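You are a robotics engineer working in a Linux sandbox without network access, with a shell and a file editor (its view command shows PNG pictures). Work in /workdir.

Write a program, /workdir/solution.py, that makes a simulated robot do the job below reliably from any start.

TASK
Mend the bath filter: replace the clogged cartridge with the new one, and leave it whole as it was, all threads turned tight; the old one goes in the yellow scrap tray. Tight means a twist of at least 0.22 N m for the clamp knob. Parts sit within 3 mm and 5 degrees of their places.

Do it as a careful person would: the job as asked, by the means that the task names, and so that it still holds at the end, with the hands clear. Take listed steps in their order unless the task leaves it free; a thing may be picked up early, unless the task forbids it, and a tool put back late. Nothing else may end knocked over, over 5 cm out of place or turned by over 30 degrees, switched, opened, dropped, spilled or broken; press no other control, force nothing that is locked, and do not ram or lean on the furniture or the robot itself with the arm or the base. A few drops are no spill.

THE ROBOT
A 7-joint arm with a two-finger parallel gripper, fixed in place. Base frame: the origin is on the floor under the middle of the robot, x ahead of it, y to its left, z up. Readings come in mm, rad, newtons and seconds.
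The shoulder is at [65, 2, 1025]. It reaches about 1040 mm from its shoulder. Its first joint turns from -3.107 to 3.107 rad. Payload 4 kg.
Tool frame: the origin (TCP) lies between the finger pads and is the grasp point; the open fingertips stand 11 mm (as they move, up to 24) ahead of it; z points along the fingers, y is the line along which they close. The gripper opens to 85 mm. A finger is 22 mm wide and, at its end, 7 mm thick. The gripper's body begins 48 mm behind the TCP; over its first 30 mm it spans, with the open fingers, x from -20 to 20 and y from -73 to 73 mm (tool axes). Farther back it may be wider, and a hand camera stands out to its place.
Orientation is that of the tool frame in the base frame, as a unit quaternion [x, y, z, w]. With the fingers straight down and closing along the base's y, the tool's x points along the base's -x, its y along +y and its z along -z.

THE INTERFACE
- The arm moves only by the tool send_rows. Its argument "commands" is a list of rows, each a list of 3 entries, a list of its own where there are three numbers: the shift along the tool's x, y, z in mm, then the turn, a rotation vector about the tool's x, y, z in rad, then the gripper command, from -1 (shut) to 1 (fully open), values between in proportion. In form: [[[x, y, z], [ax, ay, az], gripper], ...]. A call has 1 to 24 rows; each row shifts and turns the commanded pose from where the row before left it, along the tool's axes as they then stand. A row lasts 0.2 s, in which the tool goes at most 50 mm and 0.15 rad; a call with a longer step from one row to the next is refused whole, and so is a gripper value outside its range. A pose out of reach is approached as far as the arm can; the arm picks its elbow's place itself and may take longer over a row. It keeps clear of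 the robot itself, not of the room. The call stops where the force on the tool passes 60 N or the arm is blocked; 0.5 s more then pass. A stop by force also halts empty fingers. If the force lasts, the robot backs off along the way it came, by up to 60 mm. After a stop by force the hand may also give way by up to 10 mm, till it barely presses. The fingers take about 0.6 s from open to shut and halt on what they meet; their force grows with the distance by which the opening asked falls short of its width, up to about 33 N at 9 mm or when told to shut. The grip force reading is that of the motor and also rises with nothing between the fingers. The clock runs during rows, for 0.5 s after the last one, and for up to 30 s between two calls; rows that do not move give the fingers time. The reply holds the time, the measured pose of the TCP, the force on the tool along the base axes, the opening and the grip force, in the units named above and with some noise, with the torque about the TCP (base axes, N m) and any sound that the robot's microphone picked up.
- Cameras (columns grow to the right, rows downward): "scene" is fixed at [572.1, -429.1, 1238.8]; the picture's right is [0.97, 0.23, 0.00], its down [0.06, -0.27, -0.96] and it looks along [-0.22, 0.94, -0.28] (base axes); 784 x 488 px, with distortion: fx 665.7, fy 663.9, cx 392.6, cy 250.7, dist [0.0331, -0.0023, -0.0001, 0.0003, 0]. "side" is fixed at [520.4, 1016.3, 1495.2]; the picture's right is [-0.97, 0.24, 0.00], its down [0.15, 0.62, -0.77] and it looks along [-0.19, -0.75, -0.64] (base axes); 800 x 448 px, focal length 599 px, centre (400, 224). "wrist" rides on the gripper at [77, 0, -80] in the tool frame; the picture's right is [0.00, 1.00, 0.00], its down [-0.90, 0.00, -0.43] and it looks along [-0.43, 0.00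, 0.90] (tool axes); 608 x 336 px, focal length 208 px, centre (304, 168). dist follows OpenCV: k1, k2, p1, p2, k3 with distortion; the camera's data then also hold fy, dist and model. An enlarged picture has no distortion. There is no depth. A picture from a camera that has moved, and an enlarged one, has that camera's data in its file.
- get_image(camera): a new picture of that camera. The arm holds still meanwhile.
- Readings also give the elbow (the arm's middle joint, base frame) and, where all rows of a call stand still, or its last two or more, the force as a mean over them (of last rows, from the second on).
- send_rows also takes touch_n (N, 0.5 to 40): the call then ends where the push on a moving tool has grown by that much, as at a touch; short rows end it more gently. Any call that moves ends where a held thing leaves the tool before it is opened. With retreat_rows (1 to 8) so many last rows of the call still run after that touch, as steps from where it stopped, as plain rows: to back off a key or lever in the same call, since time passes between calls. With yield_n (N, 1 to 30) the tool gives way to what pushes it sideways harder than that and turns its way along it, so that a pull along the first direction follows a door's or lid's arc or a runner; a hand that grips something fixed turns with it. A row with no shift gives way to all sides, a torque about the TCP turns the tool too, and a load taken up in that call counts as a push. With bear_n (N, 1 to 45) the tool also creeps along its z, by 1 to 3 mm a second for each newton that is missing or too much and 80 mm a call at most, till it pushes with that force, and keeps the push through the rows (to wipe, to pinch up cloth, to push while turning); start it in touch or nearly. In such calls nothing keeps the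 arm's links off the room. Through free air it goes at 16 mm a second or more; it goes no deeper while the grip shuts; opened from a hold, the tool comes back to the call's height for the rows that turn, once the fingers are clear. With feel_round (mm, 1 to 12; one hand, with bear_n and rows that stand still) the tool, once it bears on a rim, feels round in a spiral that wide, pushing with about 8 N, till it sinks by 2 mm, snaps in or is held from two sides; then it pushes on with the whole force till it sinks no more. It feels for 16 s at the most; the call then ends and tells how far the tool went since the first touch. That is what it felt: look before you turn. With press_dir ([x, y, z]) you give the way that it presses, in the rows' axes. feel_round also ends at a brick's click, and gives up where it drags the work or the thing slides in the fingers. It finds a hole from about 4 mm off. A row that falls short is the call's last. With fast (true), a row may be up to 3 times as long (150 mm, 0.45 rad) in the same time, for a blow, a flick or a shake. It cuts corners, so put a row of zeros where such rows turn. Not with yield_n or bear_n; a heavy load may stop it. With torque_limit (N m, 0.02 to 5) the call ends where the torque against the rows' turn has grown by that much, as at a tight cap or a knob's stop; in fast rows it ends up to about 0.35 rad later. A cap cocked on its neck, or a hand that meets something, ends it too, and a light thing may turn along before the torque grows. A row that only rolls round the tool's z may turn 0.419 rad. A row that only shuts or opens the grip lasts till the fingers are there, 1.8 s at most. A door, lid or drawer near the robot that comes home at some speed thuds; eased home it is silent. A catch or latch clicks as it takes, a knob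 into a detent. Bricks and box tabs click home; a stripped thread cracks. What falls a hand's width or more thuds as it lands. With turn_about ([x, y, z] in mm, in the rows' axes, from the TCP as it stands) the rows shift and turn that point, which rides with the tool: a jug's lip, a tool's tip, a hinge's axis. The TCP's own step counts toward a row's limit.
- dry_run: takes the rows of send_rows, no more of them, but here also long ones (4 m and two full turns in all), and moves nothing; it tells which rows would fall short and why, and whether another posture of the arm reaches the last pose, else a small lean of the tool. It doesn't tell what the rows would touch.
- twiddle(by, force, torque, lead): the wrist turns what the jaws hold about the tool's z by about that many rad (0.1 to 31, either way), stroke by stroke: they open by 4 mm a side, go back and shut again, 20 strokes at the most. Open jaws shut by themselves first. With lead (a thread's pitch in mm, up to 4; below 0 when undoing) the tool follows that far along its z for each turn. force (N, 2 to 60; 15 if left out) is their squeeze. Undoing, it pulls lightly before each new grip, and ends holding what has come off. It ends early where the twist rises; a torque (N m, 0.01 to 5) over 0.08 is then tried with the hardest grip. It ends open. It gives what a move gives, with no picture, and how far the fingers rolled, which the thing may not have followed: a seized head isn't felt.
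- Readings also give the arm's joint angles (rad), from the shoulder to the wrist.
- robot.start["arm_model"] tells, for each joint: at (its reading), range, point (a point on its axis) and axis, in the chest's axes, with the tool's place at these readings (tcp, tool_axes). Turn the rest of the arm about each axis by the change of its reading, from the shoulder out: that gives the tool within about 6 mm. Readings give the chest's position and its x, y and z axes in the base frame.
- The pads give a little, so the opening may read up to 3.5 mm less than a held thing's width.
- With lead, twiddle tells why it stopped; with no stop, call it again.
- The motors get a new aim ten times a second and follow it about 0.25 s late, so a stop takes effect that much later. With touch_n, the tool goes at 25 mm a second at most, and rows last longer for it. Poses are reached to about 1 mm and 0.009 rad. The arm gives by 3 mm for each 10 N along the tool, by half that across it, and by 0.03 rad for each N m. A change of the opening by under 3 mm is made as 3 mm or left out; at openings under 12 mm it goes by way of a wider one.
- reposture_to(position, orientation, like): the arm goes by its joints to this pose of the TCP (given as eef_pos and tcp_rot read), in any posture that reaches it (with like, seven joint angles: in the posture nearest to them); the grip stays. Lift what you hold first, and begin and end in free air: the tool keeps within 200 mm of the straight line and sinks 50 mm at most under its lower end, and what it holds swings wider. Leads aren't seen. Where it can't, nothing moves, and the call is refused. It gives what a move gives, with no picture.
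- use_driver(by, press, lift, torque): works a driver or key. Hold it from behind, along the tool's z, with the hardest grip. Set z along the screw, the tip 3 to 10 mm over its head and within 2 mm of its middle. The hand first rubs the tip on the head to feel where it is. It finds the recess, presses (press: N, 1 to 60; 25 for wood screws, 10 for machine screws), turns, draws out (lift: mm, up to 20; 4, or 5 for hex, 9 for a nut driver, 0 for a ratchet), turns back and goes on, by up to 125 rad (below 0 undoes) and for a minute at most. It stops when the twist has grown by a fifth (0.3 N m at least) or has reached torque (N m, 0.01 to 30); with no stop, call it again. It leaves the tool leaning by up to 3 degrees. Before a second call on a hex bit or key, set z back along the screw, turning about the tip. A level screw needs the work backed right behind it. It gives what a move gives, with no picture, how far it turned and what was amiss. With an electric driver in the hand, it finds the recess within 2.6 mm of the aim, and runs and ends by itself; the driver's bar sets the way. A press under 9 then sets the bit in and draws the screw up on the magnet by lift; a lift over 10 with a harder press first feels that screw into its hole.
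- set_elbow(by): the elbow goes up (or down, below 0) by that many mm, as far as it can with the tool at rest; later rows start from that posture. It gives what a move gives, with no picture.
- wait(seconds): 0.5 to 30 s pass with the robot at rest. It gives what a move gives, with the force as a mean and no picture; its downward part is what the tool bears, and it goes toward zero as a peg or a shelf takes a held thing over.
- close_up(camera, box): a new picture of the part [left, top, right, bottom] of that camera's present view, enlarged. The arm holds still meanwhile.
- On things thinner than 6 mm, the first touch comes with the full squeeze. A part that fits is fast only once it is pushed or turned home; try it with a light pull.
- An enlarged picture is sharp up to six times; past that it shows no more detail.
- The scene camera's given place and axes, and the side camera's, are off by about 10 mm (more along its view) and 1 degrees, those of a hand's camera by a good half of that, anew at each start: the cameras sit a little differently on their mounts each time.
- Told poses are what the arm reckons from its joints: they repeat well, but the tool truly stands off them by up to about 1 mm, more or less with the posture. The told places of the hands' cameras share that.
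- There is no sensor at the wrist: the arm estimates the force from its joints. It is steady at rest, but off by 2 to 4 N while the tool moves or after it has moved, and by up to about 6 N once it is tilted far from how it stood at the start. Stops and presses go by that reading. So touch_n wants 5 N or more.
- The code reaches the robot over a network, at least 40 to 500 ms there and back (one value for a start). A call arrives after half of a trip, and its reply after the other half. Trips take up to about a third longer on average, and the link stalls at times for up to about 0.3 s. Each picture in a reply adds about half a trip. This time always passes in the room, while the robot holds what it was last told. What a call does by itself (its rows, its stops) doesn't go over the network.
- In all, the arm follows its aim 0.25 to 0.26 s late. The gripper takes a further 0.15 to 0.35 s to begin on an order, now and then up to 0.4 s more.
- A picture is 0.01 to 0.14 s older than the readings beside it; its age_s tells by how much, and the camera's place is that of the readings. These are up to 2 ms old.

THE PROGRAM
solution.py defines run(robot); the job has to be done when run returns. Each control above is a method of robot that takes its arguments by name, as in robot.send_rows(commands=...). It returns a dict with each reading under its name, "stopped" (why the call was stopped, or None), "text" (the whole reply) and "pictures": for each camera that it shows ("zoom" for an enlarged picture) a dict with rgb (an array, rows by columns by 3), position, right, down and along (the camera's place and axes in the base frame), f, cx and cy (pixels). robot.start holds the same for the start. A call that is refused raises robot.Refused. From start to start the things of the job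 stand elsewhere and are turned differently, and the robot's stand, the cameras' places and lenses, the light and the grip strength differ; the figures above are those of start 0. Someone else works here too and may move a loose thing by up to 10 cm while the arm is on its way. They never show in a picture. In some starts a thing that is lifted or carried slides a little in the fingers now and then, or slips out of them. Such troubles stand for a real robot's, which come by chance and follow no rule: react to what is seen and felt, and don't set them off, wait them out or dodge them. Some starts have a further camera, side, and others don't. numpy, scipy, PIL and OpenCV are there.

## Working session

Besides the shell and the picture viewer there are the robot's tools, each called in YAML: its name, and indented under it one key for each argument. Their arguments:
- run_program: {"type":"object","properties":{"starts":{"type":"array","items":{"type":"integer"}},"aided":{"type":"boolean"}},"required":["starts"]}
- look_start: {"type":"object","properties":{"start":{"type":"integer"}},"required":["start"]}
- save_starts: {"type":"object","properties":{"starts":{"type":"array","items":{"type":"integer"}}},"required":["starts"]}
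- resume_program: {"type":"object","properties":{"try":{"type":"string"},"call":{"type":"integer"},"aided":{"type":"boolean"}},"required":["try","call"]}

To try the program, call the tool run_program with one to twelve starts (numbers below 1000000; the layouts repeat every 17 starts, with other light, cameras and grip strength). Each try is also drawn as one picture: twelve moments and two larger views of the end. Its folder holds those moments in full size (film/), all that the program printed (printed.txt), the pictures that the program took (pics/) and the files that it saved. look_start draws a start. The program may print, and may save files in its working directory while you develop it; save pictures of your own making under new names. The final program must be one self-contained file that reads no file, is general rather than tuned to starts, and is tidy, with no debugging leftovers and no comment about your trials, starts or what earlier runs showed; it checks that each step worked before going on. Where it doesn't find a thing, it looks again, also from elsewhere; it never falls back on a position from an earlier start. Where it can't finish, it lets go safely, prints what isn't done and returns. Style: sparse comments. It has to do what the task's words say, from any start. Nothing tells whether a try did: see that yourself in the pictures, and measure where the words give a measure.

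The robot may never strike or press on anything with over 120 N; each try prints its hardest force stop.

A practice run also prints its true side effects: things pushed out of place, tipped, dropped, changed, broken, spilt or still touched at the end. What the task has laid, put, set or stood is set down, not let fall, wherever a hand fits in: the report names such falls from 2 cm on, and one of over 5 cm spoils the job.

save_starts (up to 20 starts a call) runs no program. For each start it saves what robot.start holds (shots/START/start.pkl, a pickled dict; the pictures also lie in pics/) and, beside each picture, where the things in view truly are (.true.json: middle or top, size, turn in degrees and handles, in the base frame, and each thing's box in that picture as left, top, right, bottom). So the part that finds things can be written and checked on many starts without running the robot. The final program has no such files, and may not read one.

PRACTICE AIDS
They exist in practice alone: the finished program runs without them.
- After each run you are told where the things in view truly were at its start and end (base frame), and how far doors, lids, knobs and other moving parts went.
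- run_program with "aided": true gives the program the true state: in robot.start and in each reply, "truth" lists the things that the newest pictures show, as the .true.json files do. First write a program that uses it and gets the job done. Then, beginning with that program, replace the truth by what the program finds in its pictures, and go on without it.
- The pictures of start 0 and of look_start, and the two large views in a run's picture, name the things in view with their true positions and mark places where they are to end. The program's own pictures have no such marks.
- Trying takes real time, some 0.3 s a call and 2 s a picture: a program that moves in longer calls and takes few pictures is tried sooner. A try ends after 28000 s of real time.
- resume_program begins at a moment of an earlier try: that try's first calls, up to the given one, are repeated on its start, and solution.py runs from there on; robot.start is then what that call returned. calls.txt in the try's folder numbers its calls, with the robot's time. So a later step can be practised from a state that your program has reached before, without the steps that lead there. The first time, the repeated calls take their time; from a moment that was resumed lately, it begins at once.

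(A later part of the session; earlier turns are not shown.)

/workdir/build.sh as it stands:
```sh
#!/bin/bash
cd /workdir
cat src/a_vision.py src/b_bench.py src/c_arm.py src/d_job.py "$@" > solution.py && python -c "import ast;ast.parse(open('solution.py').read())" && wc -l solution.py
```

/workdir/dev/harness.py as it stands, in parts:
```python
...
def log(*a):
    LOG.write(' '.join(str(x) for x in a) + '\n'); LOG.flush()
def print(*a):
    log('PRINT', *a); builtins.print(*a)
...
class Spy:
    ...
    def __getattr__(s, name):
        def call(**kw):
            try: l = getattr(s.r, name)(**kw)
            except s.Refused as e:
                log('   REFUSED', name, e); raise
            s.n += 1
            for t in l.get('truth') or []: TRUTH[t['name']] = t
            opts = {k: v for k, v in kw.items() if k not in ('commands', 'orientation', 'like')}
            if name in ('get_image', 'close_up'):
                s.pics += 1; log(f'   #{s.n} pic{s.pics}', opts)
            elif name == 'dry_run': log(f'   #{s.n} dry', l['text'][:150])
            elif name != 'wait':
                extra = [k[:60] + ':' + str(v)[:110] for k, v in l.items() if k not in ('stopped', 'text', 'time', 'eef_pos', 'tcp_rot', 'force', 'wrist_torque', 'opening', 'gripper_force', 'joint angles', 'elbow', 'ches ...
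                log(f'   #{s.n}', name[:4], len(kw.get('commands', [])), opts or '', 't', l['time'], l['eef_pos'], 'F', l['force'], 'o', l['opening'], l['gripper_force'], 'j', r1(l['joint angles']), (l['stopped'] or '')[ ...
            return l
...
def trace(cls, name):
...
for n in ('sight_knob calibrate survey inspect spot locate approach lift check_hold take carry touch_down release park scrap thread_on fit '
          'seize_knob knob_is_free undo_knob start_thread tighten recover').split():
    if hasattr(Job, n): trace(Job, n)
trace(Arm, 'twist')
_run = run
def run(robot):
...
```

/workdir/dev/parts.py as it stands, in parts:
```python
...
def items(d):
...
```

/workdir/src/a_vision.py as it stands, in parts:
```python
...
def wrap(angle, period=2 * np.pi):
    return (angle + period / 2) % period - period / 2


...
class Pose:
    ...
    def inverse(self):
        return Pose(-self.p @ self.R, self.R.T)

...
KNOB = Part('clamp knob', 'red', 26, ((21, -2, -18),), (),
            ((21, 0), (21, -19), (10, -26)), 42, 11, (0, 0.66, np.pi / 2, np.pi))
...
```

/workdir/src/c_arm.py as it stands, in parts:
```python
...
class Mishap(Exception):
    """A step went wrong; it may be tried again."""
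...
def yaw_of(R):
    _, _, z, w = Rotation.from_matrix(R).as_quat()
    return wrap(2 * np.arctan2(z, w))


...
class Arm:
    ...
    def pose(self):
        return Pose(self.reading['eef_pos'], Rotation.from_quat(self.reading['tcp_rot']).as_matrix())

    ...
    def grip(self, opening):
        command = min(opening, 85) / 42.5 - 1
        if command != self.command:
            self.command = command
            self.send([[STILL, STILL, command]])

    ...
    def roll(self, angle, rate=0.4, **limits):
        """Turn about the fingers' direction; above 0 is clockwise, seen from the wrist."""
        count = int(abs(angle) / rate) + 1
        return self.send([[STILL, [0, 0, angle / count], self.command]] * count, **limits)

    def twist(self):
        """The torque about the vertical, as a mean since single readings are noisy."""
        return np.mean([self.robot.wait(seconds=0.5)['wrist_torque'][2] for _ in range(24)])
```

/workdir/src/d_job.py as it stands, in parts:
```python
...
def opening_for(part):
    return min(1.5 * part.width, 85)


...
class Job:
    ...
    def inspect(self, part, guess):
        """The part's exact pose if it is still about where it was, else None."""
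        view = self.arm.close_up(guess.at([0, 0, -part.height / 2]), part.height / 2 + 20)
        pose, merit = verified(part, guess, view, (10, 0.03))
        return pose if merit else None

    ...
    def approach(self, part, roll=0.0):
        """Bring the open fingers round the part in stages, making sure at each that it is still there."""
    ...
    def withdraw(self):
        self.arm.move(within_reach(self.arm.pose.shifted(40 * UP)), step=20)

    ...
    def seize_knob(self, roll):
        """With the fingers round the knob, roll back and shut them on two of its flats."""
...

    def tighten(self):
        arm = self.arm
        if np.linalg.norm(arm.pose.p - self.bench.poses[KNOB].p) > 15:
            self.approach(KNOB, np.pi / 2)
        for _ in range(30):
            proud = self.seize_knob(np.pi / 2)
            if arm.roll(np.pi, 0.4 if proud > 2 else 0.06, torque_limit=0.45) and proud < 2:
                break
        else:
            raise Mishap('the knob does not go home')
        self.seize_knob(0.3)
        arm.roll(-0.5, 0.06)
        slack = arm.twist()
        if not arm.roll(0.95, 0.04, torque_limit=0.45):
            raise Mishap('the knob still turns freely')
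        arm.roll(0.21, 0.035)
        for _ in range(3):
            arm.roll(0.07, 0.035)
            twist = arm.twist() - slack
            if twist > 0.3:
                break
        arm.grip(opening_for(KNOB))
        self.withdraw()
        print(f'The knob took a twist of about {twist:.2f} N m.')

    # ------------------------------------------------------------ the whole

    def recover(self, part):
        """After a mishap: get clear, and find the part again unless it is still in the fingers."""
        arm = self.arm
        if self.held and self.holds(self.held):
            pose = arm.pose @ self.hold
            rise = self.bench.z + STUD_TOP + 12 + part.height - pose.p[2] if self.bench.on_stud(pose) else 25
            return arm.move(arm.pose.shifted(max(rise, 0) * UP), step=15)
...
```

```bash
cd /workdir; grep -n "new cartridge" runs/019_start0/log.txt | cut -c1-150 | head -8; grep -n "MOVED" -r runs/009_start0 runs/01[02]_*/*.txt | cut -c1-200; grep -n -A14 "^approach new" runs/019_start0/log.txt | cut -c1-160; cat > dev/errs.py <<'E'
import sys,re,glob,numpy as np
for d in sorted(glob.glob('runs/'+sys.argv[1]+'*')):
    L=open(d+'/log.txt').read().split('\n')
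    E={}
    for l in L:
        m=re.match(r' -> (inspect|check_hold|spot) (.*?) (None|P\S+ \S+ \S+/(\S+) ERR (\[.*?\]) tilt (\d+))',l)
        if m: E.setdefault(m[2][:6],[]).append(None if m[3]=='None' else eval(m[5])+[float(m[4])-int(m[6])])
    out=[]
    for k,v in E.items():
        a=np.array([x for x in v if x]); 
        out.append(f"{k}: none {sum(x is None for x in v)} xy {np.hypot(a[:,0],a[:,1]).max():.1f} z {a[:,2].min():.1f}..{a[:,2].max():.1f} t {abs(a[:,3]).max():.1f}")
    print(d[5:],' | '.join(out))
    for l in L:
        if l.startswith('PRINT') or 'REFUSED' in l or 'feel_round' in l or 'Traceback' in l: print('     ',l[:230])
E
python dev/errs.py 019
```

```text
46:locate new cartridge [494.27, 454.42, 761.84] 450
52: -> spot new cartridge P[600.0, 334.7, 862.5]/0.1 ERR [-0.1, 2.7, 2.5] tilt 0 yaw 74.0 m0.90 m0.97 m0.97
336:take new cartridge
337:approach new cartridge
343: -> inspect new cartridge P[600.4, 333.6, 861.9]/0.3 ERR [0.4, 1.8, 1.9] tilt 0 yaw 74.0 m0.52 m0.97 m0.91
348: -> inspect new cartridge P[600.5, 333.5, 862.1]/0.3 ERR [0.6, 1.8, 2.1] tilt 0 yaw 74.0 m0.97 m0.91 m0.88
352:lift new cartridge
354: -> check_hold new cartridge P[600.7, 333.1, 861.8]/0.2 ERR [0.8, 2.2, 1.8] tilt 0 yaw 74.0 m0.84 m0.84 m0.52
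runs/009_start0/solution.py:115:            print('  MOVED', n, P, a.where(n))
runs/009_start0/solution.py:119:        if np.linalg.norm(a.where(n)-P)>3: print('  MOVED LATE', n, P, a.where(n))
runs/009_start0/printed.txt:88:  MOVED new cartridge [600. 332. 860.] [545. 313. 860.]
runs/009_start0/printed.txt:90:  MOVED new cartridge [545. 313. 860.] [508. 300. 860.]
runs/010_start1/printed.txt:108:  MOVED filter bowl [471.  74. 892.] [411. 133. 892.]
runs/010_start5/printed.txt:139:  MOVED LATE clamp knob [637. 136. 786.] [619. 207. 805.]
runs/010_start8/printed.txt:89:  MOVED new cartridge [743. 295. 860.] [712. 353. 860.]
runs/010_start9/printed.txt:86:  MOVED new cartridge [685. 103. 860.] [659.   6. 860.]
runs/012_start12/log.txt:86:  MOVED new cartridge [708. 157. 860.] [630. 174. 860.]
runs/012_start5005/log.txt:88:  MOVED new cartridge [618. 149. 860.] [644. 100. 860.]
337:approach new cartridge
338-   #219 dry every row is in reach
339-   #220 send 2  t 302.5 [254.6, 562.8, 975.9] F [0.2, -1.2, 2.4] o 84.4 0.1 j [1.0, 0.8, -0.7, 1.0, 0.5, 1.5, -0.3] 
340-   #221 send 11  t 306.1 [600.3, 335.8, 977.9] F [-0.2, -1.1, 0.5] o 84.4 0.0 j [0.4, 0.9, -0.5, 0.7, 0.4, 1.6, -0.2] 
341-   #222 send 3  t 307.4 [599.4, 334.5, 889.8] F [-0.4, 0.5, 1.0] o 84.4 0.1 j [0.4, 1.0, -0.5, 0.9, 0.4, 1.3, -0.2] 
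342-   #223 pic54 {'camera': 'wrist', 'box': [138, 77, 456, 252]}
343- -> inspect new cartridge P[600.4, 333.6, 861.9]/0.3 ERR [0.4, 1.8, 1.9] tilt 0 yaw 74.0 m0.52 m0.97 m0.91
344-   #224 send 1  t 308.5 [600.7, 333.5, 889.0] F [0.6, -0.1, 1.5] o 84.4 0.0 j [0.4, 1.0, -0.5, 0.9, 0.4, 1.4, -0.2] 
345-   #225 send 1  t 309.3 [600.5, 333.4, 889.2] F [0.3, -0.6, 0.9] o 84.4 0.0 j [0.4, 1.0, -0.5, 0.9, 0.4, 1.3, -0.2] 
346-   #226 send 2 {'touch_n': 8} t 311.2 [599.5, 334.1, 857.7] F [0.2, -0.7, 0.9] o 84.4 0.0 j [0.4, 1.0, -0.5, 1.0, 0.4, 1.3, -0.2] 
347-   #227 pic55 {'camera': 'wrist', 'box': [105, 79, 488, 291]}
348- -> inspect new cartridge P[600.5, 333.5, 862.1]/0.3 ERR [0.6, 1.8, 2.1] tilt 0 yaw 74.0 m0.97 m0.91 m0.88
349-   #228 send 1  t 312.2 [600.9, 333.4, 857.2] F [0.2, -0.6, 1.4] o 84.4 0.0 j [0.4, 1.0, -0.5, 1.0, 0.4, 1.3, -0.2] 
350-   #229 send 1  t 313.8 [600.4, 332.6, 857.4] F [0.0, -0.5, 1.5] o 84.4 0.1 j [0.4, 1.0, -0.5, 1.0, 0.4, 1.3, -0.2] 
351-   #230 send 1  t 315.6 [600.4, 332.6, 857.8] F [-0.6, -0.6, 1.5] o 54.8 32.9 j [0.4, 1.0, -0.5, 1.0, 0.4, 1.3, -0.2] 
019_start0 new ca: none 0 xy 2.7 z 1.5..2.5 t 0.3 | clamp : none 0 xy 2.1 z 0.6..2.7 t 0.9 | filter: none 0 xy 2.2 z 1.2..2.0 t 0.2 | clogge: none 0 xy 2.6 z 1.7..2.2 t 0.5
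      PRINT The knob took a twist of about 0.24 N m.
019_start11 new ca: none 0 xy 1.9 z 0.2..1.2 t 0.4 | clamp : none 0 xy 1.7 z -0.1..1.3 t 1.6 | filter: none 0 xy 1.5 z -0.3..0.4 t 0.4 | clogge: none 0 xy 2.0 z -0.1..0.7 t 0.6
      PRINT The knob took a twist of about 0.42 N m.
019_start14 new ca: none 0 xy 2.1 z 0.8..2.5 t 0.5 | clamp : none 0 xy 1.6 z 0.5..2.2 t 1.2 | filter: none 0 xy 1.8 z 0.2..1.2 t 1.0 | clogge: none 0 xy 1.6 z 0.5..1.3 t 0.6
      PRINT The knob took a twist of about 0.32 N m.
019_start7 new ca: none 0 xy 2.4 z 1.5..2.5 t 1.0 | clamp : none 0 xy 1.5 z 0.7..1.9 t 1.1 | filter: none 0 xy 1.5 z 0.9..1.6 t 0.5 | clogge: none 0 xy 1.3 z 1.1..1.8 t 0.5
      PRINT The knob took a twist of about 0.23 N m.
```

```bash
cd /workdir; python - <<'E'
s=open('src/d_job.py').read()
a=s.index("    def tighten(self):"); b=s.index("    # ------------------------------------------------------------ the whole")
s=s[:a]+'''    def run_down(self):
        if np.linalg.norm(self.arm.pose.p - self.bench.poses[KNOB].p) > 15:
            self.approach(KNOB, np.pi / 2)
        for _ in range(30):
            proud = self.seize_knob(np.pi / 2)
            if self.arm.roll(np.pi, 0.4 if proud > 2 else 0.06, torque_limit=0.45) and proud < 2:
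                return
        raise Mishap('the knob does not go home')

    def turn_till_slip(self):
        """Turn on in small steps; True once the knob stays behind the pads under their full grip."""
        arm = self.arm
        self.seize_knob(1.0)
        gripped = arm.pose.inverse() @ self.bench.poses[KNOB]
        for _ in range(20):
            arm.roll(0.09, 0.035)
            expected = arm.pose @ gripped
            knob = self.inspect(KNOB, expected)
            if not knob:
                raise Mishap('the knob was lost from sight')
            if wrap(yaw_of(knob.R @ expected.R.T), np.pi / 3) > 0.13:
                return True
        return False

    def tighten(self):
        self.run_down()
        if not any(self.turn_till_slip() for _ in range(3)):
            raise Mishap('the knob still turns freely')
        self.arm.grip(opening_for(KNOB))
        self.withdraw()

'''+s[b:]
open('src/d_job.py','w').write(s)
s=open('src/c_arm.py').read()
s=s[:s.index("\n    def twist(self):")]
open('src/c_arm.py','w').write(s)
s=open('dev/harness.py').read()
s=s.replace("trace(Arm, 'twist')\n","").replace("tighten recover","tighten turn_till_slip recover").replace("'F', l['force'], 'o'","'F', l['force'], l['wrist_torque'][2], 'o'")
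open('dev/harness.py','w').write(s)
E
./build.sh dev/harness.py
```

```text
1220 solution.py
```

run_program:
  starts: [1,5,8,9,12,5005,2002,3003,16,10,3,4]
  aided: true

```text
start 1: the program ran to its end; ended at 606 s after 435 calls; force stops 0; side effects: none; picture: runs/025_start1/film.png
truly, at the start (base frame, mm): new cartridge middle [605.0, 37.0, 810.0], turned 145.0 degrees; filter bowl middle [460.0, 276.0, 862.0], turned -45.0 degrees; clamp knob middle [460.0, 276.0, 941.0], turned -45.0 degrees; clogged cartridge middle [460.0, 276.0, 854.0], turned -45.0 degrees; yellow scrap tray top [255.0, 395.0, 764.0], turned -14.0 degrees
truly, at the end (base frame, mm): new cartridge middle [460.0, 275.0, 854.0], turned 176.0 degrees; filter bowl middle [461.0, 275.0, 862.0], turned -43.0 degrees; clamp knob middle [460.0, 274.0, 941.0], turned -62.0 degrees; clogged cartridge middle [251.0, 392.0, 814.0], turned -14.0 degrees; yellow scrap tray top [255.0, 395.0, 764.0], turned -14.0 degrees; filter base middle [460.0, 274.0, 850.0], turned -44.0 degrees; yellow scrap tray middle [255.0, 395.0, 777.0], turned -14.0 degrees

start 5: the program ran to its end; ended at 551 s after 409 calls; force stops 0; side effects: none; picture: runs/025_start5/film.png
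truly, at the start (base frame, mm): new cartridge middle [614.0, 275.0, 810.0], turned 28.0 degrees; filter bowl middle [459.0, 347.0, 862.0], turned -45.0 degrees; clamp knob middle [459.0, 347.0, 941.0], turned -45.0 degrees; clogged cartridge middle [459.0, 347.0, 854.0], turned -45.0 degrees; yellow scrap tray top [279.0, 533.0, 764.0], turned -50.0 degrees; yellow scrap tray middle [279.0, 533.0, 777.0], turned -50.0 degrees
truly, at the end (base frame, mm): new cartridge middle [459.0, 345.0, 854.0], turned 43.0 degrees; filter bowl middle [460.0, 346.0, 862.0], turned -45.0 degrees; clamp knob middle [459.0, 346.0, 941.0], turned -50.0 degrees; clogged cartridge middle [279.0, 539.0, 814.0], turned -18.0 degrees; yellow scrap tray top [279.0, 533.0, 764.0], turned -50.0 degrees; filter base middle [459.0, 346.0, 850.0], turned -45.0 degrees; yellow scrap tray middle [279.0, 533.0, 777.0], turned -50.0 degrees

start 8: the program ran to its end; ended at 713 s after 444 calls; force stops 0; side effects: none; picture: runs/025_start8/film.png
truly, at the start (base frame, mm): new cartridge middle [743.0, 295.0, 810.0], turned 153.0 degrees; filter bowl middle [495.0, 453.0, 862.0], turned -45.0 degrees; clamp knob middle [495.0, 453.0, 941.0], turned -45.0 degrees; clogged cartridge middle [495.0, 453.0, 854.0], turned -45.0 degrees; yellow scrap tray top [292.0, 596.0, 764.0], turned -24.0 degrees
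truly, at the end (base frame, mm): new cartridge middle [494.0, 451.0, 854.0], turned 178.0 degrees; filter bowl middle [495.0, 451.0, 862.0], turned -48.0 degrees; clamp knob middle [494.0, 452.0, 941.0], turned -43.0 degrees; clogged cartridge middle [290.0, 596.0, 814.0], turned -27.0 degrees; yellow scrap tray top [292.0, 597.0, 764.0], turned -24.0 degrees; filter base middle [494.0, 452.0, 850.0], turned -45.0 degrees; yellow scrap tray middle [292.0, 597.0, 777.0], turned -24.0 degrees
Mishap: the new cartridge has moved.
Mishap: the filter bowl slipped out.

start 9: the program ran to its end; ended at 727 s after 415 calls; force stops 0; side effects: none; picture: runs/025_start9/film.png
truly, at the start (base frame, mm): new cartridge middle [685.0, 103.0, 810.0], turned -43.0 degrees; filter bowl middle [495.0, 241.0, 862.0], turned -45.0 degrees; clamp knob middle [495.0, 241.0, 941.0], turned -45.0 degrees; clogged cartridge middle [495.0, 241.0, 854.0], turned -45.0 degrees; yellow scrap tray top [282.0, 344.0, 764.0], turned -83.0 degrees; filter base middle [495.0, 241.0, 850.0], turned -45.0 degrees; yellow scrap tray middle [282.0, 344.0, 777.0], turned -83.0 degrees
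truly, at the end (base frame, mm): new cartridge middle [495.0, 240.0, 854.0], turned -23.0 degrees; filter bowl middle [495.0, 240.0, 862.0], turned -44.0 degrees; clamp knob middle [495.0, 240.0, 941.0], turned -62.0 degrees; clogged cartridge middle [279.0, 341.0, 814.0], turned -17.0 degrees; yellow scrap tray top [282.0, 344.0, 764.0], turned -83.0 degrees; filter base middle [495.0, 240.0, 850.0], turned -45.0 degrees; yellow scrap tray middle [282.0, 344.0, 777.0], turned -83.0 degrees

start 12: the program ran to its end; ended at 697 s after 413 calls; force stops 0; side effects: none; picture: runs/025_start12/film.png
truly, at the start (base frame, mm): new cartridge middle [708.0, 157.0, 810.0], turned 102.0 degrees; filter bowl middle [530.0, 276.0, 862.0], turned -45.0 degrees; clamp knob middle [530.0, 276.0, 941.0], turned -45.0 degrees; clogged cartridge middle [530.0, 276.0, 854.0], turned -45.0 degrees; yellow scrap tray top [321.0, 417.0, 764.0], turned -63.0 degrees; filter base middle [530.0, 276.0, 850.0], turned -45.0 degrees; yellow scrap tray middle [321.0, 417.0, 777.0], turned -63.0 degrees
truly, at the end (base frame, mm): new cartridge middle [528.0, 275.0, 854.0], turned 118.0 degrees; filter bowl middle [529.0, 275.0, 862.0], turned -46.0 degrees; clamp knob middle [529.0, 275.0, 941.0], turned -71.0 degrees; clogged cartridge middle [318.0, 415.0, 814.0], turned -17.0 degrees; yellow scrap tray top [322.0, 417.0, 764.0], turned -63.0 degrees; filter base middle [529.0, 275.0, 850.0], turned -46.0 degrees; yellow scrap tray middle [322.0, 417.0, 777.0], turned -63.0 degrees

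start 5005: the program ran to its end; ended at 596 s after 427 calls; force stops 0; side effects: none; picture: runs/025_start5005/film.png
truly, at the start (base frame, mm): new cartridge middle [618.0, 149.0, 810.0], turned 115.0 degrees; filter bowl middle [601.0, 347.0, 862.0], turned -45.0 degrees; clamp knob middle [601.0, 347.0, 941.0], turned -45.0 degrees; clogged cartridge middle [601.0, 347.0, 854.0], turned -45.0 degrees; yellow scrap tray top [451.0, 509.0, 764.0], turned -53.0 degrees
truly, at the end (base frame, mm): new cartridge middle [600.0, 347.0, 854.0], turned 133.0 degrees; filter bowl middle [600.0, 348.0, 862.0], turned -45.0 degrees; clamp knob middle [601.0, 347.0, 941.0], turned 118.0 degrees; clogged cartridge middle [451.0, 510.0, 814.0], turned -24.0 degrees; yellow scrap tray top [451.0, 509.0, 764.0], turned -53.0 degrees; filter base middle [601.0, 347.0, 850.0], turned -45.0 degrees; yellow scrap tray middle [451.0, 509.0, 777.0], turned -53.0 degrees

start 2002: the program ran to its end; ended at 577 s after 437 calls; force stops 0; side effects: none; picture: runs/025_start2002/film.png
truly, at the start (base frame, mm): new cartridge middle [785.0, 202.0, 810.0], turned 177.0 degrees; filter bowl middle [636.0, 311.0, 862.0], turned -45.0 degrees; clamp knob middle [636.0, 311.0, 941.0], turned -45.0 degrees; clogged cartridge middle [636.0, 311.0, 854.0], turned -45.0 degrees; yellow scrap tray top [418.0, 492.0, 764.0], turned -40.0 degrees; yellow scrap tray middle [418.0, 492.0, 777.0], turned -40.0 degrees; filter base middle [636.0, 311.0, 850.0], turned -45.0 degrees
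truly, at the end (base frame, mm): new cartridge middle [636.0, 312.0, 854.0], turned -166.0 degrees; filter bowl middle [637.0, 311.0, 862.0], turned -44.0 degrees; clamp knob middle [637.0, 311.0, 941.0], turned -68.0 degrees; clogged cartridge middle [412.0, 491.0, 814.0], turned -19.0 degrees; yellow scrap tray top [418.0, 492.0, 764.0], turned -40.0 degrees; filter base middle [637.0, 311.0, 850.0], turned -45.0 degrees
Mishap: stopped in row 5: the held thing left the tool; the commanded pose is now the measured one.

start 3003: the program ran to its end; ended at 611 s after 363 calls; force stops 0; side effects: bf knob on the floor; picture: runs/025_start3003/film.png
truly, at the start (base frame, mm): new cartridge middle [791.0, 181.0, 810.0], turned -142.0 degrees; filter bowl middle [601.0, 347.0, 862.0], turned -45.0 degrees; clamp knob middle [601.0, 347.0, 941.0], turned -45.0 degrees; clogged cartridge middle [601.0, 347.0, 854.0], turned -45.0 degrees; yellow scrap tray top [382.0, 490.0, 764.0], turned -67.0 degrees; filter base middle [601.0, 347.0, 850.0], turned -45.0 degrees
truly, at the end (base frame, mm): new cartridge middle [600.0, 347.0, 854.0], turned -127.0 degrees; filter bowl middle [600.0, 347.0, 862.0], turned -37.0 degrees; clamp knob middle [459.0, 2160.0, 21.0], turned -113.0 degrees; clogged cartridge middle [381.0, 491.0, 814.0], turned -20.0 degrees; yellow scrap tray top [382.0, 490.0, 764.0], turned -67.0 degrees
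Mishap: stopped in row 6: the held thing left the tool; the commanded pose is now the measured one.
Mishap: stopped in row 12: the held thing left the tool; the commanded pose is now the measured one.
Mishap: the hand has no room for the clamp knob.
Mishap: the clamp knob has moved.
Mishap: the hand has no room for the clamp knob.
Mishap: the hand has no room for the clamp knob.
Mishap: the clamp knob has moved.
Not done: starting the knob, tightening the knob

start 16: the program ran to its end; ended at 660 s after 406 calls; force stops 0; side effects: none; picture: runs/025_start16/film.png
truly, at the start (base frame, mm): new cartridge middle [561.0, 142.0, 810.0], turned -37.0 degrees; filter bowl middle [424.0, 311.0, 862.0], turned -45.0 degrees; clamp knob middle [424.0, 311.0, 941.0], turned -45.0 degrees; clogged cartridge middle [424.0, 311.0, 854.0], turned -45.0 degrees; yellow scrap tray top [261.0, 437.0, 764.0], turned -52.0 degrees; filter base middle [424.0, 311.0, 850.0], turned -45.0 degrees
truly, at the end (base frame, mm): new cartridge middle [424.0, 312.0, 854.0], turned -13.0 degrees; filter bowl middle [424.0, 311.0, 862.0], turned -45.0 degrees; clamp knob middle [425.0, 312.0, 941.0], turned -56.0 degrees; clogged cartridge middle [260.0, 440.0, 814.0], turned -20.0 degrees; yellow scrap tray top [261.0, 437.0, 764.0], turned -52.0 degrees; filter base middle [425.0, 312.0, 850.0], turned -45.0 degrees; yellow scrap tray middle [261.0, 437.0, 777.0], turned -52.0 degrees

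start 10: the program ran to its end; ended at 558 s after 414 calls; force stops 0; side effects: none; picture: runs/025_start10/film.png
truly, at the start (base frame, mm): new cartridge middle [627.0, 189.0, 810.0], turned 149.0 degrees; filter bowl middle [530.0, 417.0, 862.0], turned -45.0 degrees; clamp knob middle [530.0, 417.0, 941.0], turned -45.0 degrees; clogged cartridge middle [530.0, 417.0, 854.0], turned -45.0 degrees; yellow scrap tray top [296.0, 528.0, 764.0], turned -61.0 degrees; yellow scrap tray middle [296.0, 528.0, 777.0], turned -61.0 degrees
truly, at the end (base frame, mm): new cartridge middle [529.0, 417.0, 854.0], turned 173.0 degrees; filter bowl middle [529.0, 417.0, 862.0], turned -39.0 degrees; clamp knob middle [530.0, 417.0, 941.0], turned -48.0 degrees; clogged cartridge middle [294.0, 525.0, 814.0], turned -20.0 degrees; yellow scrap tray top [296.0, 528.0, 764.0], turned -61.0 degrees; filter base middle [530.0, 417.0, 850.0], turned -45.0 degrees; yellow scrap tray middle [296.0, 528.0, 777.0], turned -61.0 degrees
Mishap: the filter bowl has moved.

start 3: the program ran to its end; ended at 633 s after 412 calls; force stops 0; side effects: none; picture: runs/025_start3/film.png
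truly, at the start (base frame, mm): new cartridge middle [758.0, 126.0, 810.0], turned 17.0 degrees; filter bowl middle [601.0, 276.0, 862.0], turned -45.0 degrees; clamp knob middle [601.0, 276.0, 941.0], turned -45.0 degrees; clogged cartridge middle [601.0, 276.0, 854.0], turned -45.0 degrees; yellow scrap tray top [370.0, 396.0, 764.0], turned -81.0 degrees
truly, at the end (base frame, mm): new cartridge middle [600.0, 276.0, 854.0], turned 33.0 degrees; filter bowl middle [600.0, 276.0, 862.0], turned -45.0 degrees; clamp knob middle [601.0, 276.0, 941.0], turned -65.0 degrees; clogged cartridge middle [368.0, 396.0, 814.0], turned -20.0 degrees; yellow scrap tray top [370.0, 396.0, 764.0], turned -81.0 degrees; filter base middle [601.0, 276.0, 850.0], turned -45.0 degrees; yellow scrap tray middle [370.0, 396.0, 777.0], turned -81.0 degrees

start 4: the program ran to its end; ended at 570 s after 417 calls; force stops 0; side effects: none; picture: runs/025_start4/film.png
truly, at the start (base frame, mm): new cartridge middle [719.0, 283.0, 810.0], turned -82.0 degrees; filter bowl middle [566.0, 382.0, 862.0], turned -45.0 degrees; clamp knob middle [566.0, 382.0, 941.0], turned -45.0 degrees; clogged cartridge middle [566.0, 382.0, 854.0], turned -45.0 degrees; yellow scrap tray top [337.0, 541.0, 764.0], turned -64.0 degrees; yellow scrap tray middle [337.0, 541.0, 777.0], turned -64.0 degrees
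truly, at the end (base frame, mm): new cartridge middle [565.0, 382.0, 854.0], turned -68.0 degrees; filter bowl middle [566.0, 383.0, 862.0], turned -44.0 degrees; clamp knob middle [566.0, 382.0, 941.0], turned -61.0 degrees; clogged cartridge middle [334.0, 542.0, 814.0], turned -19.0 degrees; yellow scrap tray top [337.0, 541.0, 764.0], turned -64.0 degrees; filter base middle [566.0, 382.0, 850.0], turned -45.0 degrees
```

```bash
cd /workdir; python dev/errs.py 025 | cut -c1-220; awk '/^take clamp knob/{n++} n>=2' runs/025_start3003/log.txt | cut -c1-190 | sed 's/j \[[^]]*\]//' | head -120
```

```text
025_start1 new ca: none 0 xy 3.1 z -1.5..-0.2 t 0.5 | clamp : none 0 xy 1.0 z -1.6..-0.2 t 1.4 | filter: none 0 xy 1.0 z -1.9..-0.8 t 0.9 | clogge: none 0 xy 1.2 z -1.7..-0.9 t 0.4
         #285 send 2 {'bear_n': 8, 'feel_round': 5, 'press_dir': [0.0026313632101031556, 0.005006788357217554, 0.9999840038710631]} t 369.6 [460.7, 274.6, 933.3] F [-0.2, 0.9, 0.6] 0.02 o 37.2 32.9 j [0.0, 0.8, -1.1, 1.5
025_start10 new ca: none 0 xy 1.2 z -0.1..1.2 t 0.7 | clamp : none 0 xy 1.0 z 0.0..1.8 t 1.0 | filter: none 1 xy 1.1 z -0.1..1.6 t 0.5 | clogge: none 0 xy 1.3 z 0.4..1.0 t 0.7
      PRINT Mishap: the filter bowl has moved.
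025_start12 new ca: none 0 xy 1.2 z -1.6..-0.0 t 0.3 | clamp : none 0 xy 1.9 z -1.5..-0.3 t 1.1 | filter: none 0 xy 1.4 z -1.6..-1.0 t 0.4 | clogge: none 0 xy 1.2 z -1.0..-0.5 t 0.3
025_start16 new ca: none 0 xy 2.2 z 0.3..1.0 t 0.3 | clamp : none 0 xy 1.3 z -0.3..0.8 t 1.2 | filter: none 0 xy 1.4 z -0.1..0.3 t 0.5 | clogge: none 0 xy 1.6 z -0.1..0.5 t 0.2
025_start2002 new ca: none 0 xy 2.2 z -1.3..0.0 t 2.2 | clamp : none 0 xy 1.5 z -1.5..-0.4 t 2.2 | filter: none 0 xy 1.9 z -1.9..-0.6 t 0.5 | clogge: none 0 xy 1.7 z -1.5..-0.6 t 0.5
      PRINT Mishap: stopped in row 5: the held thing left the tool; the commanded pose is now the measured one.
025_start3 new ca: none 0 xy 1.3 z 0.5..1.7 t 0.7 | clamp : none 0 xy 1.6 z 0.3..1.3 t 1.2 | filter: none 0 xy 1.1 z -0.0..1.0 t 0.5 | clogge: none 0 xy 1.1 z 0.4..0.8 t 0.3
025_start3003 new ca: none 0 xy 1.9 z 2.0..2.8 t 0.9 | clamp : none 3 xy 2326.5 z 1.3..945.2 t 7.7 | filter: none 0 xy 1.3 z 1.3..3.1 t 0.4 | clogge: none 0 xy 1.3 z 1.7..2.4 t 0.6
      PRINT Mishap: stopped in row 6: the held thing left the tool; the commanded pose is now the measured one.
      PRINT Mishap: stopped in row 12: the held thing left the tool; the commanded pose is now the measured one.
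      PRINT Mishap: the hand has no room for the clamp knob.
      PRINT Mishap: the clamp knob has moved.
      PRINT Mishap: the hand has no room for the clamp knob.
      PRINT Mishap: the hand has no room for the clamp knob.
      PRINT Mishap: the clamp knob has moved.
      PRINT Not done: starting the knob, tightening the knob
025_start4 new ca: none 0 xy 1.8 z 0.5..1.8 t 0.4 | clamp : none 0 xy 1.6 z -0.2..1.3 t 0.8 | filter: none 0 xy 1.4 z -0.4..0.6 t 0.6 | clogge: none 0 xy 1.6 z 0.1..0.6 t 0.3
025_start5 new ca: none 0 xy 3.6 z -1.2..-0.5 t 0.4 | clamp : none 0 xy 1.9 z -1.7..-0.3 t 1.2 | filter: none 0 xy 1.7 z -1.6..-0.7 t 0.9 | clogge: none 0 xy 1.4 z -1.2..-0.8 t 0.8
025_start5005 new ca: none 0 xy 1.8 z 1.8..3.9 t 0.9 | clamp : none 0 xy 1.5 z 1.4..2.7 t 1.4 | filter: none 0 xy 1.8 z 1.3..2.1 t 0.8 | clogge: none 0 xy 1.9 z 1.6..2.4 t 0.8
025_start8 new ca: none 1 xy 1.7 z 0.6..1.9 t 0.5 | clamp : none 0 xy 1.8 z -0.6..1.1 t 1.4 | filter: none 0 xy 2.2 z -0.5..0.4 t 2.7 | clogge: none 0 xy 1.5 z -0.1..0.5 t 0.2
      PRINT Mishap: the new cartridge has moved.
      PRINT Mishap: the filter bowl slipped out.
025_start9 new ca: none 0 xy 1.5 z -0.6..0.3 t 0.3 | clamp : none 0 xy 1.1 z -1.1..0.6 t 1.7 | filter: none 0 xy 1.0 z -0.8..-0.4 t 0.6 | clogge: none 0 xy 1.3 z -0.5..0.0 t 0.2
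take clamp knob
approach clamp knob
   #306 send 1  t 505.2 [600.0, 346.2, 976.1] F [0.3, -0.1, 2.3] 0.0 o 62.7 0.1  
   #307 dry every row is in reach
   #308 send 5  t 507.7 [619.9, 163.3, 976.1] F [0.3, 1.4, 1.9] 0.15 o 63.4 0.2  
   #309 send 4  t 509.5 [622.0, 163.1, 823.0] F [-0.2, 0.3, 2.6] 0.11 o 63.4 0.0  
   #310 pic79 {'camera': 'wrist', 'box': [211, 143, 381, 237]}
 -> inspect clamp knob P[621.2, 163.8, 788.2]/0.9 ERR [-0.6, 0.8, 2.2] tilt 0 yaw -149.0 m0.00 m0.75 m0.95
   #311 send 1  t 511.5 [621.6, 163.9, 823.2] F [-1.3, 0.8, 2.3] 0.07 o 63.4 0.2  
   #312 send 1  t 512.6 [620.5, 163.4, 822.0] F [-0.4, 0.8, 3.0] 0.05 o 62.7 0.1  
   #313 send 2 {'touch_n': 8} t 514.9 [621.3, 164.1, 791.1] F [-1.3, 0.3, 2.6] -0.03 o 63.4 0.1  
   #314 pic80 {'camera': 'wrist', 'box': [191, 160, 403, 277]}
 -> inspect clamp knob P[621.3, 163.8, 787.9]/0.3 ERR [-0.6, 0.8, 1.9] tilt 0 yaw -149.0 m0.75 m0.95 m0.98
   #315 send 1  t 516.9 [621.8, 163.1, 791.5] F [-0.7, 0.8, 2.7] -0.08 o 63.4 0.1  
   #316 send 1  t 518.0 [620.9, 164.4, 789.8] F [-0.7, 1.0, 2.0] -0.07 o 62.7 0.1  
   #317 send 1  t 520.5 [620.9, 164.5, 789.9] F [-0.7, 0.8, 2.2] -0.09 o 40.9 32.7  
lift clamp knob
   #318 pic81 {'camera': 'wrist', 'box': [191, 160, 405, 279]}
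 -> check_hold clamp knob P[620.8, 164.8, 788.2]/0.5 ERR [-0.3, -0.1, 2.2] tilt 1 yaw -149.0 m0.97 m0.97 m0.00
   #319 send 2  t 522.8 [620.8, 164.2, 815.3] F [0.2, 1.0, 1.1] 0.12 o 40.3 22.8  
   #320 pic82 {'camera': 'wrist', 'box': [188, 161, 403, 280]}
 -> check_hold clamp knob P[621.2, 165.5, 798.8]/0.8 ERR [0.1, 0.3, 1.8] tilt 1 yaw -149.0 m0.00 m0.94 m1.00
start_thread
thread_on
carry ([600.24, 347.06, 979.96]) 0 2
   #321 dry every row is in reach
   #322 send 5  t 526.9 [621.3, 164.3, 995.7] F [0.3, 1.4, 2.4] -0.02 o 40.3 31.1  
   #323 send 17  t 530.2 [608.2, 287.8, 995.7] F [-1.4, 0.8, 1.9] 0.28 o 0.0 18.0  stopped in row 12: the held thing left the tool; the commanded pose i
 !! carry stopped in row 12: the held thing left the tool; the commanded pose is now the measured one
 !! thread_on stopped in row 12: the held thing left the tool; the commanded pose is now the measured one
 !! start_thread stopped in row 12: the held thing left the tool; the commanded pose is now the measured one
PRINT Mishap: stopped in row 12: the held thing left the tool; the commanded pose is now the measured one.
recover clamp knob
   #324 send 1  t 532.2 [608.2, 287.8, 995.7] F [-0.7, 1.5, 1.7] 0.2 o 63.4 0.0   heard:thud, thud
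   #325 send 3  t 533.8 [608.3, 288.4, 1035.8] F [1.0, 1.0, 1.4] -0.03 o 63.4 0.0  
locate clamp knob [608.2, 287.8, 995.7]
   #326 send 3  t 535.4 [578.8, 273.1, 1131.5] F [0.0, 1.7, 2.1] 0.14 o 63.4 0.0  
   #327 send 10  t 538.5 [572.7, 268.8, 1132.5] F [0.8, 0.9, 0.9] 0.06 o 63.4 0.0  
   #328 send 1  t 539.6 [573.2, 268.9, 1132.2] F [-0.1, 1.0, 1.4] 0.05 o 63.4 0.1  
   #329 pic83 {'camera': 'wrist'}
   #330 pic84 {'camera': 'wrist', 'box': [372, 177, 473, 233]}
 -> spot clamp knob P[644.0, -4.0, 787.0]/89.2 ERR [172.0, -2164.1, 765.8] tilt 90 yaw -113.0 m0.00 m0.50 m0.00
take clamp knob
approach clamp knob
 !! approach the hand has no room for the clamp knob
 !! take the hand has no room for the clamp knob
PRINT Mishap: the hand has no room for the clamp knob.
recover clamp knob
   #331 send 3  t 544.2 [573.0, 269.5, 1171.2] F [0.5, 1.0, 2.3] 0.06 o 63.4 0.0  
locate clamp knob [644.02, -4.05, 787.03]
   #332 send 7  t 546.6 [603.8, -4.1, 1170.5] F [1.0, 0.7, 0.8] 0.01 o 63.4 0.1  
   #333 send 1  t 547.8 [603.5, -3.7, 1133.2] F [0.1, 0.6, 2.3] 0.08 o 63.4 0.2  
   #334 pic85 {'camera': 'wrist'}
   #335 pic86 {'camera': 'wrist', 'box': [293, 86, 394, 142]}
 -> spot clamp knob P[714.4, -95.8, 822.3]/97.7 ERR [263.5, -2245.7, 803.1] tilt 90 yaw -113.0 m0.50 m0.45 m0.00
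take clamp knob
approach clamp knob
   #336 dry every row is in reach
   #337 send 8  t 556.4 [713.3, -97.2, 1133.4] F [0.4, 1.0, 2.3] -0.2 o 63.4 0.0  
   #338 send 6  t 559.3 [712.9, -97.1, 899.0] F [-0.5, 0.7, 1.9] -0.22 o 63.4 0.1  
   #339 pic87 {'camera': 'wrist', 'box': [228, 185, 368, 262]}
 -> inspect clamp knob None  m0.45 m0.00 m0.00
 !! approach the clamp knob has moved
 !! take the clamp knob has moved
PRINT Mishap: the clamp knob has moved.
recover clamp knob
   #340 send 3  t 561.7 [712.9, -96.7, 938.6] F [-0.6, 0.2, 1.6] -0.27 o 63.4 0.0  
locate clamp knob [714.42, -95.79, 822.31]
   #341 send 5  t 564.4 [712.9, -97.4, 1131.2] F [-0.8, -0.6, 4.1] -0.15 o 63.4 0.0  
   #342 send 9  t 567.2 [674.2, -90.5, 1132.9] F [0.7, -0.9, 1.6] 0.18 o 63.4 0.0  
   #343 send 1  t 568.3 [675.6, -89.7, 1130.9] F [0.6, -1.2, 2.3] 0.13 o 63.4 0.1  
   #344 pic88 {'camera': 'wrist'}
   #345 pic89 {'camera': 'wrist', 'box': [263, 102, 364, 158]}
 -> spot clamp knob P[763.8, -156.4, 815.8]/89.8 ERR [311.8, -2305.5, 794.7] tilt 90 yaw -113.0 m0.00 m0.00 m0.00
take clamp knob
approach clamp knob
 !! approach the hand has no room for the clamp knob
 !! take the hand has no room for the clamp knob
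PRINT Mishap: the hand has no room for the clamp knob.
recover clamp knob
   #346 send 3  t 575.6 [675.4, -89.8, 1171.8] F [1.0, 1.4, 1.7] 0.09 o 63.4 0.0  
locate clamp knob [763.78, -156.42, 815.78]
   #347 send 2  t 577.0 [698.4, -141.3, 1171.8] F [0.2, 1.0, 1.6] 0.05 o 63.4 0.1  
   #348 send 1  t 579.0 [699.1, -141.7, 1132.2] F [1.1, 0.9, 1.1] 0.02 o 63.4 0.0  
   #349 pic90 {'camera': 'wrist'}
   #350 pic91 {'camera': 'wrist', 'box': [298, 120, 399, 176]}
 -> spot clamp knob None  m0.00 m0.00 m0.00
   #351 send 5  t 586.7 [714.5, 34.7, 1132.1] F [0.8, 0.0, 0.6] 0.06 o 63.4 0.1  
   #352 send 1  t 587.9 [714.0, 35.8, 1131.7] F [0.6, -0.4, 0.1] 0.1 o 63.4 0.0  
   #353 pic92 {'camera': 'wrist'}
   #354 pic93 {'camera': 'wrist', 'box': [305, 116, 407, 172]}
 -> spot clamp knob P[790.7, -86.3, 738.5]/85.9 ERR [319.0, -2248.9, 716.5] tilt 90 yaw -113.0 m0.70 m0.00 m0.00
take clamp knob
approach clamp knob
 !! approach the hand has no room for the clamp knob
 !! take the hand has no room for the clamp knob
PRINT Mishap: the hand has no room for the clamp knob.
recover clamp knob
   #355 send 3  t 595.2 [713.8, 35.7, 1171.7] F [0.3, 1.5, 1.1] -0.14 o 63.4 0.0  
locate clamp knob [790.72, -86.32, 738.46]
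   #356 send 3  t 596.9 [709.6, -76.2, 1172.5] F [0.2, 1.5, 0.7] -0.14 o 63.4 0.1  
   #357 send 2  t 598.4 [710.5, -76.9, 1132.4] F [1.6, -0.4, 2.5] 0.05 o 63.4 0.0  
   #358 pic94 {'camera': 'wrist'}
   #359 pic95 {'camera': 'wrist', 'box': [278, 101, 379, 157]}
 -> spot clamp knob P[781.4, -137.5, 966.8]/87.1 ERR [328.9, -2286.3, 945.2] tilt 90 yaw -113.0 m0.56 m0.00 m0.00
take clamp knob
approach clamp knob
   #360 dry every row is in reach
   #361 send 10  t 608.0 [757.3, -125.1, 1131.2] F [0.0, 0.1, 2.6] -0.08 o 63.4 0.0  
   #362 send 3  t 609.6 [780.6, -139.1, 1039.9] F [-0.4, 1.2, 2.9] -0.06 o 63.4 0.1  
   #363 pic96 {'camera': 'wrist', 'box': [225, 204, 369, 284]}
 -> inspect clamp knob None  m0.00 m0.00 m0.00
 !! approach the clamp knob has moved
 !! take the clamp knob has moved
PRINT Mishap: the clamp knob has moved.
PRINT Not done: starting the knob, tightening the knob
END {'new cartridge': {'name': 'new cartridge', 'centre': [600.0, 347.0, 854.0], 'size': [56.0, 56.0, 100.0], 'yaw': -127.0, 'tilt': 0, 'foot_top_z': [804.0, 904.0]}, 'filter bowl': {'name':
```

```bash
cd /workdir; for s in 5005 8; do echo == $s; awk '/^start_thread/{n++} n>=1' runs/025_start$s/log.txt | grep -v "pic\|^seize\|send [1-4]  \|send 8  " | cut -c1-170 | sed 's/j \[[^]]*\]//; s/m0.*//; s/clamp knob//' | awk 'NR<22 || NR>44' ; done
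```

```text
== 5005
start_thread
thread_on
carry ([601.28, 348.11, 980.26]) 0 2
   #305 dry every row is in reach
   #306 send 5  t 390.0 [408.4, 343.5, 982.0] F [1.6, -1.1, -0.9] -0.07 o 40.3 32.3  
   #307 send 13  t 393.2 [602.7, 349.3, 981.8] F [-0.3, -0.4, -0.3] -0.11 o 40.8 31.7  
 -> carry  P[601.3, 348.1, 980.3]/0.0 ERR [-0.7, 0.1, 1.3] tilt 1 yaw 163.0
 -> check_hold  P[602.3, 348.8, 981.3]/1.1 ERR [0.6, -0.2, 2.4] tilt 1 yaw 163.0 
touch_down P[601.3, 348.1, 956.3]/0.0 6 10.00
   #312 send 2 {'touch_n': 6} t 397.8 [602.2, 346.8, 966.0] F [0.9, -0.9, 2.1] -0.07 o 40.3 31.6  stopped in row 2: the force on the
 -> check_hold  P[601.2, 346.8, 963.4]/1.3 ERR [0.5, -0.1, 2.4] tilt 0 yaw 163.0 m1.00 
 -> touch_down  True 
   #314 send 21 {'bear_n': 6} t 404.6 [601.7, 346.6, 965.0] F [-0.3, -3.6, 4.0] -0.02 o 40.3 31.7  
knob_is_free
 -> knob_is_free  False 
 -> check_hold  P[602.1, 347.5, 962.4]/0.9 ERR [0.9, 0.5, 1.4] tilt 0 yaw -66.0 
tighten
   #319 send 9  t 412.7 [601.9, 346.8, 962.5] F [1.1, 0.1, 0.5] -0.11 o 56.7 0.2  
 -> inspect  P[601.3, 347.1, 963.0]/0.6 ERR [0.5, 0.0, 2.0] tilt 0 yaw -66.0 
 -> seize_knob None 6.74 
   #324 send 8 {'torque_limit': 0.45} t 420.0 [601.7, 346.9, 965.9] F [-2.3, -2.0, 1.4] -0.13 o 40.3 32.1  
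   #380 send 24 {'torque_limit': 0.45} t 517.5 [602.0, 347.3, 960.9] F [3.0, -2.9, 1.3] -0.14 o 40.3 31.8  
   #381 send 24 {'torque_limit': 0.45} t 525.0 [602.1, 346.7, 960.6] F [1.8, -4.5, 1.1] -0.05 o 40.3 31.8  
   #382 send 5 {'torque_limit': 0.45} t 526.6 [601.9, 346.6, 960.6] F [1.8, -4.6, 1.0] -0.2 o 40.3 32.1  
 -> inspect  P[601.4, 347.4, 957.5]/0.6 ERR [0.5, 0.3, 2.5] tilt 0 yaw 111.0 m1.00 m1.00 m1.00
 -> seize_knob None 1.24 
   #388 send 24 {'torque_limit': 0.45} t 540.9 [602.4, 347.4, 959.7] F [0.5, -1.4, 3.2] -0.08 o 40.8 32.0  
   #389 send 24 {'torque_limit': 0.45} t 546.3 [602.3, 346.4, 959.6] F [2.7, -4.1, 2.1] -0.02 o 40.8 31.3  
   #390 send 5 {'torque_limit': 0.45} t 547.9 [602.1, 346.4, 959.5] F [-1.4, -4.5, 1.6] -0.01 o 40.8 31.9  
 -> inspect  P[601.0, 347.2, 956.5]/0.7 ERR [0.2, 0.2, 2.5] tilt 0 yaw -69.0 m1.00 m1.00 m1.00
 -> seize_knob None 0.24 
   #397 send 24 {'torque_limit': 0.45} t 562.5 [602.1, 347.1, 959.7] F [4.2, 0.0, 1.3] -0.36 o 40.8 31.5  
   #398 send 24 {'torque_limit': 0.45} t 567.8 [602.2, 346.5, 959.6] F [0.2, 0.8, 3.0] -0.11 o 40.8 31.9  stopped in row 17: the to
turn_till_slip
   #400 send 5  t 571.7 [601.8, 346.9, 959.7] F [1.2, -1.1, 1.2] -0.18 o 56.7 0.2  
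 -> inspect  P[601.5, 347.5, 956.2]/0.7 ERR [0.6, 0.4, 2.2] tilt 0 yaw 155.0 m1.00 m1.00 m1.00
 -> seize_knob None -0.03 
 -> inspect  P[601.2, 347.5, 956.3]/0.7 ERR [0.3, 0.5, 2.3] tilt 0 yaw 150.0 m1.00 m1.00 
 -> inspect  P[601.0, 347.4, 956.2]/0.7 ERR [0.2, 0.4, 2.2] tilt 0 yaw 145.0 m1.00 
 -> inspect  P[601.3, 347.6, 956.5]/1.0 ERR [0.5, 0.6, 2.5] tilt 0 yaw 140.0 
 -> inspect  P[601.1, 347.6, 956.3]/0.9 ERR [0.4, 0.6, 2.3] tilt 0 yaw 135.0 
 -> inspect  P[601.2, 347.5, 956.2]/0.8 ERR [0.4, 0.5, 2.2] tilt 0 yaw 130.0 m1.00 m1.00 
 -> inspect  P[601.1, 347.6, 956.0]/0.5 ERR [0.2, 0.6, 2.0] tilt 0 yaw 126.0 m1.00 
 -> inspect  P[601.3, 347.8, 956.2]/0.5 ERR [0.4, 0.7, 2.2] tilt 0 yaw 121.0 
 -> inspect  P[601.4, 347.8, 956.3]/0.6 ERR [0.5, 0.8, 2.3] tilt 0 yaw 118.0 
 -> inspect  P[601.3, 347.8, 955.9]/1.3 ERR [0.3, 0.5, 1.9] tilt 0 yaw 118.0 
 -> turn_till_slip None True 
== 8
start_thread
thread_on
carry ([494.91, 452.72, 978.72]) 0 2
   #329 dry every row is in reach
   #330 send 5  t 483.4 [533.5, 269.9, 981.7] F [1.0, 1.3, 0.9] -0.07 o 40.4 25.7  
   #331 send 17  t 487.7 [495.4, 452.9, 982.4] F [0.5, 0.2, 1.0] -0.13 o 40.4 25.7  
 -> carry  P[494.9, 452.7, 978.7]/0.0 ERR [0.9, -0.3, 0.7] tilt 2 yaw -4.0
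 -> check_hold  P[494.2, 453.8, 979.4]/1.0 ERR [-1.0, 0.6, 0.4] tilt 2 yaw -4.0 m1.00 m1.00 
touch_down P[494.9, 452.7, 954.7]/0.0 6 10.00
   #336 send 2 {'touch_n': 6} t 493.6 [495.7, 452.6, 964.1] F [1.7, 1.1, 2.0] 0.04 o 40.4 25.4  stopped in row 2: the force on the t
 -> check_hold  P[493.7, 453.1, 961.7]/0.9 ERR [-1.1, 1.1, 0.7] tilt 0 yaw -4.0 m1.00 m1.00 m1.00
 -> touch_down  True 
   #338 send 21 {'bear_n': 6} t 500.9 [494.6, 453.3, 963.3] F [-5.4, -2.3, 4.1] -0.06 o 40.4 25.6  
knob_is_free
 -> knob_is_free  False 
 -> check_hold  P[494.4, 452.9, 961.0]/1.4 ERR [-0.7, 0.2, -0.0] tilt 0 yaw 127.0 
tighten
   #343 send 9  t 510.9 [496.2, 452.8, 959.5] F [-0.3, 0.6, 0.5] -0.09 o 56.8 0.0  
 -> inspect  P[493.9, 453.6, 961.0]/0.6 ERR [-1.0, 0.5, 0.0] tilt 0 yaw 127.0 
 -> seize_knob None 6.31 
   #348 send 8 {'torque_limit': 0.45} t 518.9 [495.4, 452.4, 963.8] F [1.7, -4.7, 1.3] 0.01 o 40.4 25.8  
 -> inspect  P[493.7, 453.1, 955.9]/0.8 ERR [-1.2, 0.0, -0.1] tilt 0 yaw 124.0 m1.00 m1.00 m1.00
 -> seize_knob None 1.21 
   #406 send 24 {'torque_limit': 0.45} t 634.0 [495.0, 453.5, 958.1] F [0.0, 2.1, 1.6] -0.11 o 40.4 25.3  
   #407 send 24 {'torque_limit': 0.45} t 639.6 [495.6, 452.7, 957.9] F [2.6, -0.7, 0.5] -0.05 o 40.4 25.6  
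   #408 send 5 {'torque_limit': 0.45} t 641.5 [495.5, 452.5, 957.8] F [3.0, -1.5, 0.9] 0.08 o 40.4 25.8  
 -> inspect  P[494.0, 453.2, 955.3]/0.8 ERR [-0.8, 1.1, 0.3] tilt 0 yaw -57.0 m1.00 m1.00 m1.00
 -> seize_knob None 0.59 
   #415 send 24 {'torque_limit': 0.45} t 656.9 [494.9, 453.3, 957.8] F [1.2, 1.0, 1.6] -0.01 o 40.4 25.3  
   #416 send 24 {'torque_limit': 0.45} t 662.5 [495.0, 452.6, 957.9] F [2.5, 0.2, -0.7] -0.05 o 40.4 25.4  
   #417 send 5 {'torque_limit': 0.45} t 664.3 [494.9, 452.5, 957.9] F [2.9, -1.6, 0.2] -0.01 o 40.4 25.5  
 -> inspect  P[493.6, 453.2, 954.6]/0.6 ERR [-1.3, 1.2, 0.6] tilt 0 yaw 123.0 m1.00 m1.00 m1.00
 -> seize_knob None -0.13 
   #424 send 24 {'torque_limit': 0.45} t 680.0 [494.8, 453.3, 957.5] F [1.8, 2.1, 2.1] 0.03 o 40.4 25.7  
   #425 send 24 {'torque_limit': 0.45} t 686.1 [494.8, 452.9, 957.3] F [0.4, 0.8, 1.6] -0.42 o 40.8 25.7  stopped in row 23: the to
turn_till_slip
   #427 send 6  t 690.4 [495.2, 452.2, 957.7] F [-0.1, 0.6, 1.7] -0.04 o 56.8 0.0  
 -> inspect  P[493.9, 453.4, 954.0]/0.6 ERR [-1.1, 1.2, 0.0] tilt 0 yaw -33.0 m1.00 m1.00 m1.00
 -> seize_knob None -0.68 
 -> inspect  P[494.0, 453.2, 954.2]/0.7 ERR [-1.0, 1.1, 0.2] tilt 0 yaw -37.0 m1.00 m1.00 
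 -> inspect  P[493.8, 453.3, 954.4]/0.8 ERR [-1.2, 1.2, 0.4] tilt 0 yaw -41.0 m1.00 
 -> inspect  P[493.7, 453.1, 953.9]/0.9 ERR [-1.3, 0.9, -0.1] tilt 0 yaw -43.0 
 -> inspect  P[494.0, 452.8, 954.1]/0.9 ERR [-0.0, 0.6, 0.1] tilt 0 yaw -43.0 
 -> turn_till_slip None True 
   #443 send 6  t 710.7 [467.1, 422.9, 1129.5] F [2.3, 1.2, 1.6] -0.08 o 63.6 0.1  
```

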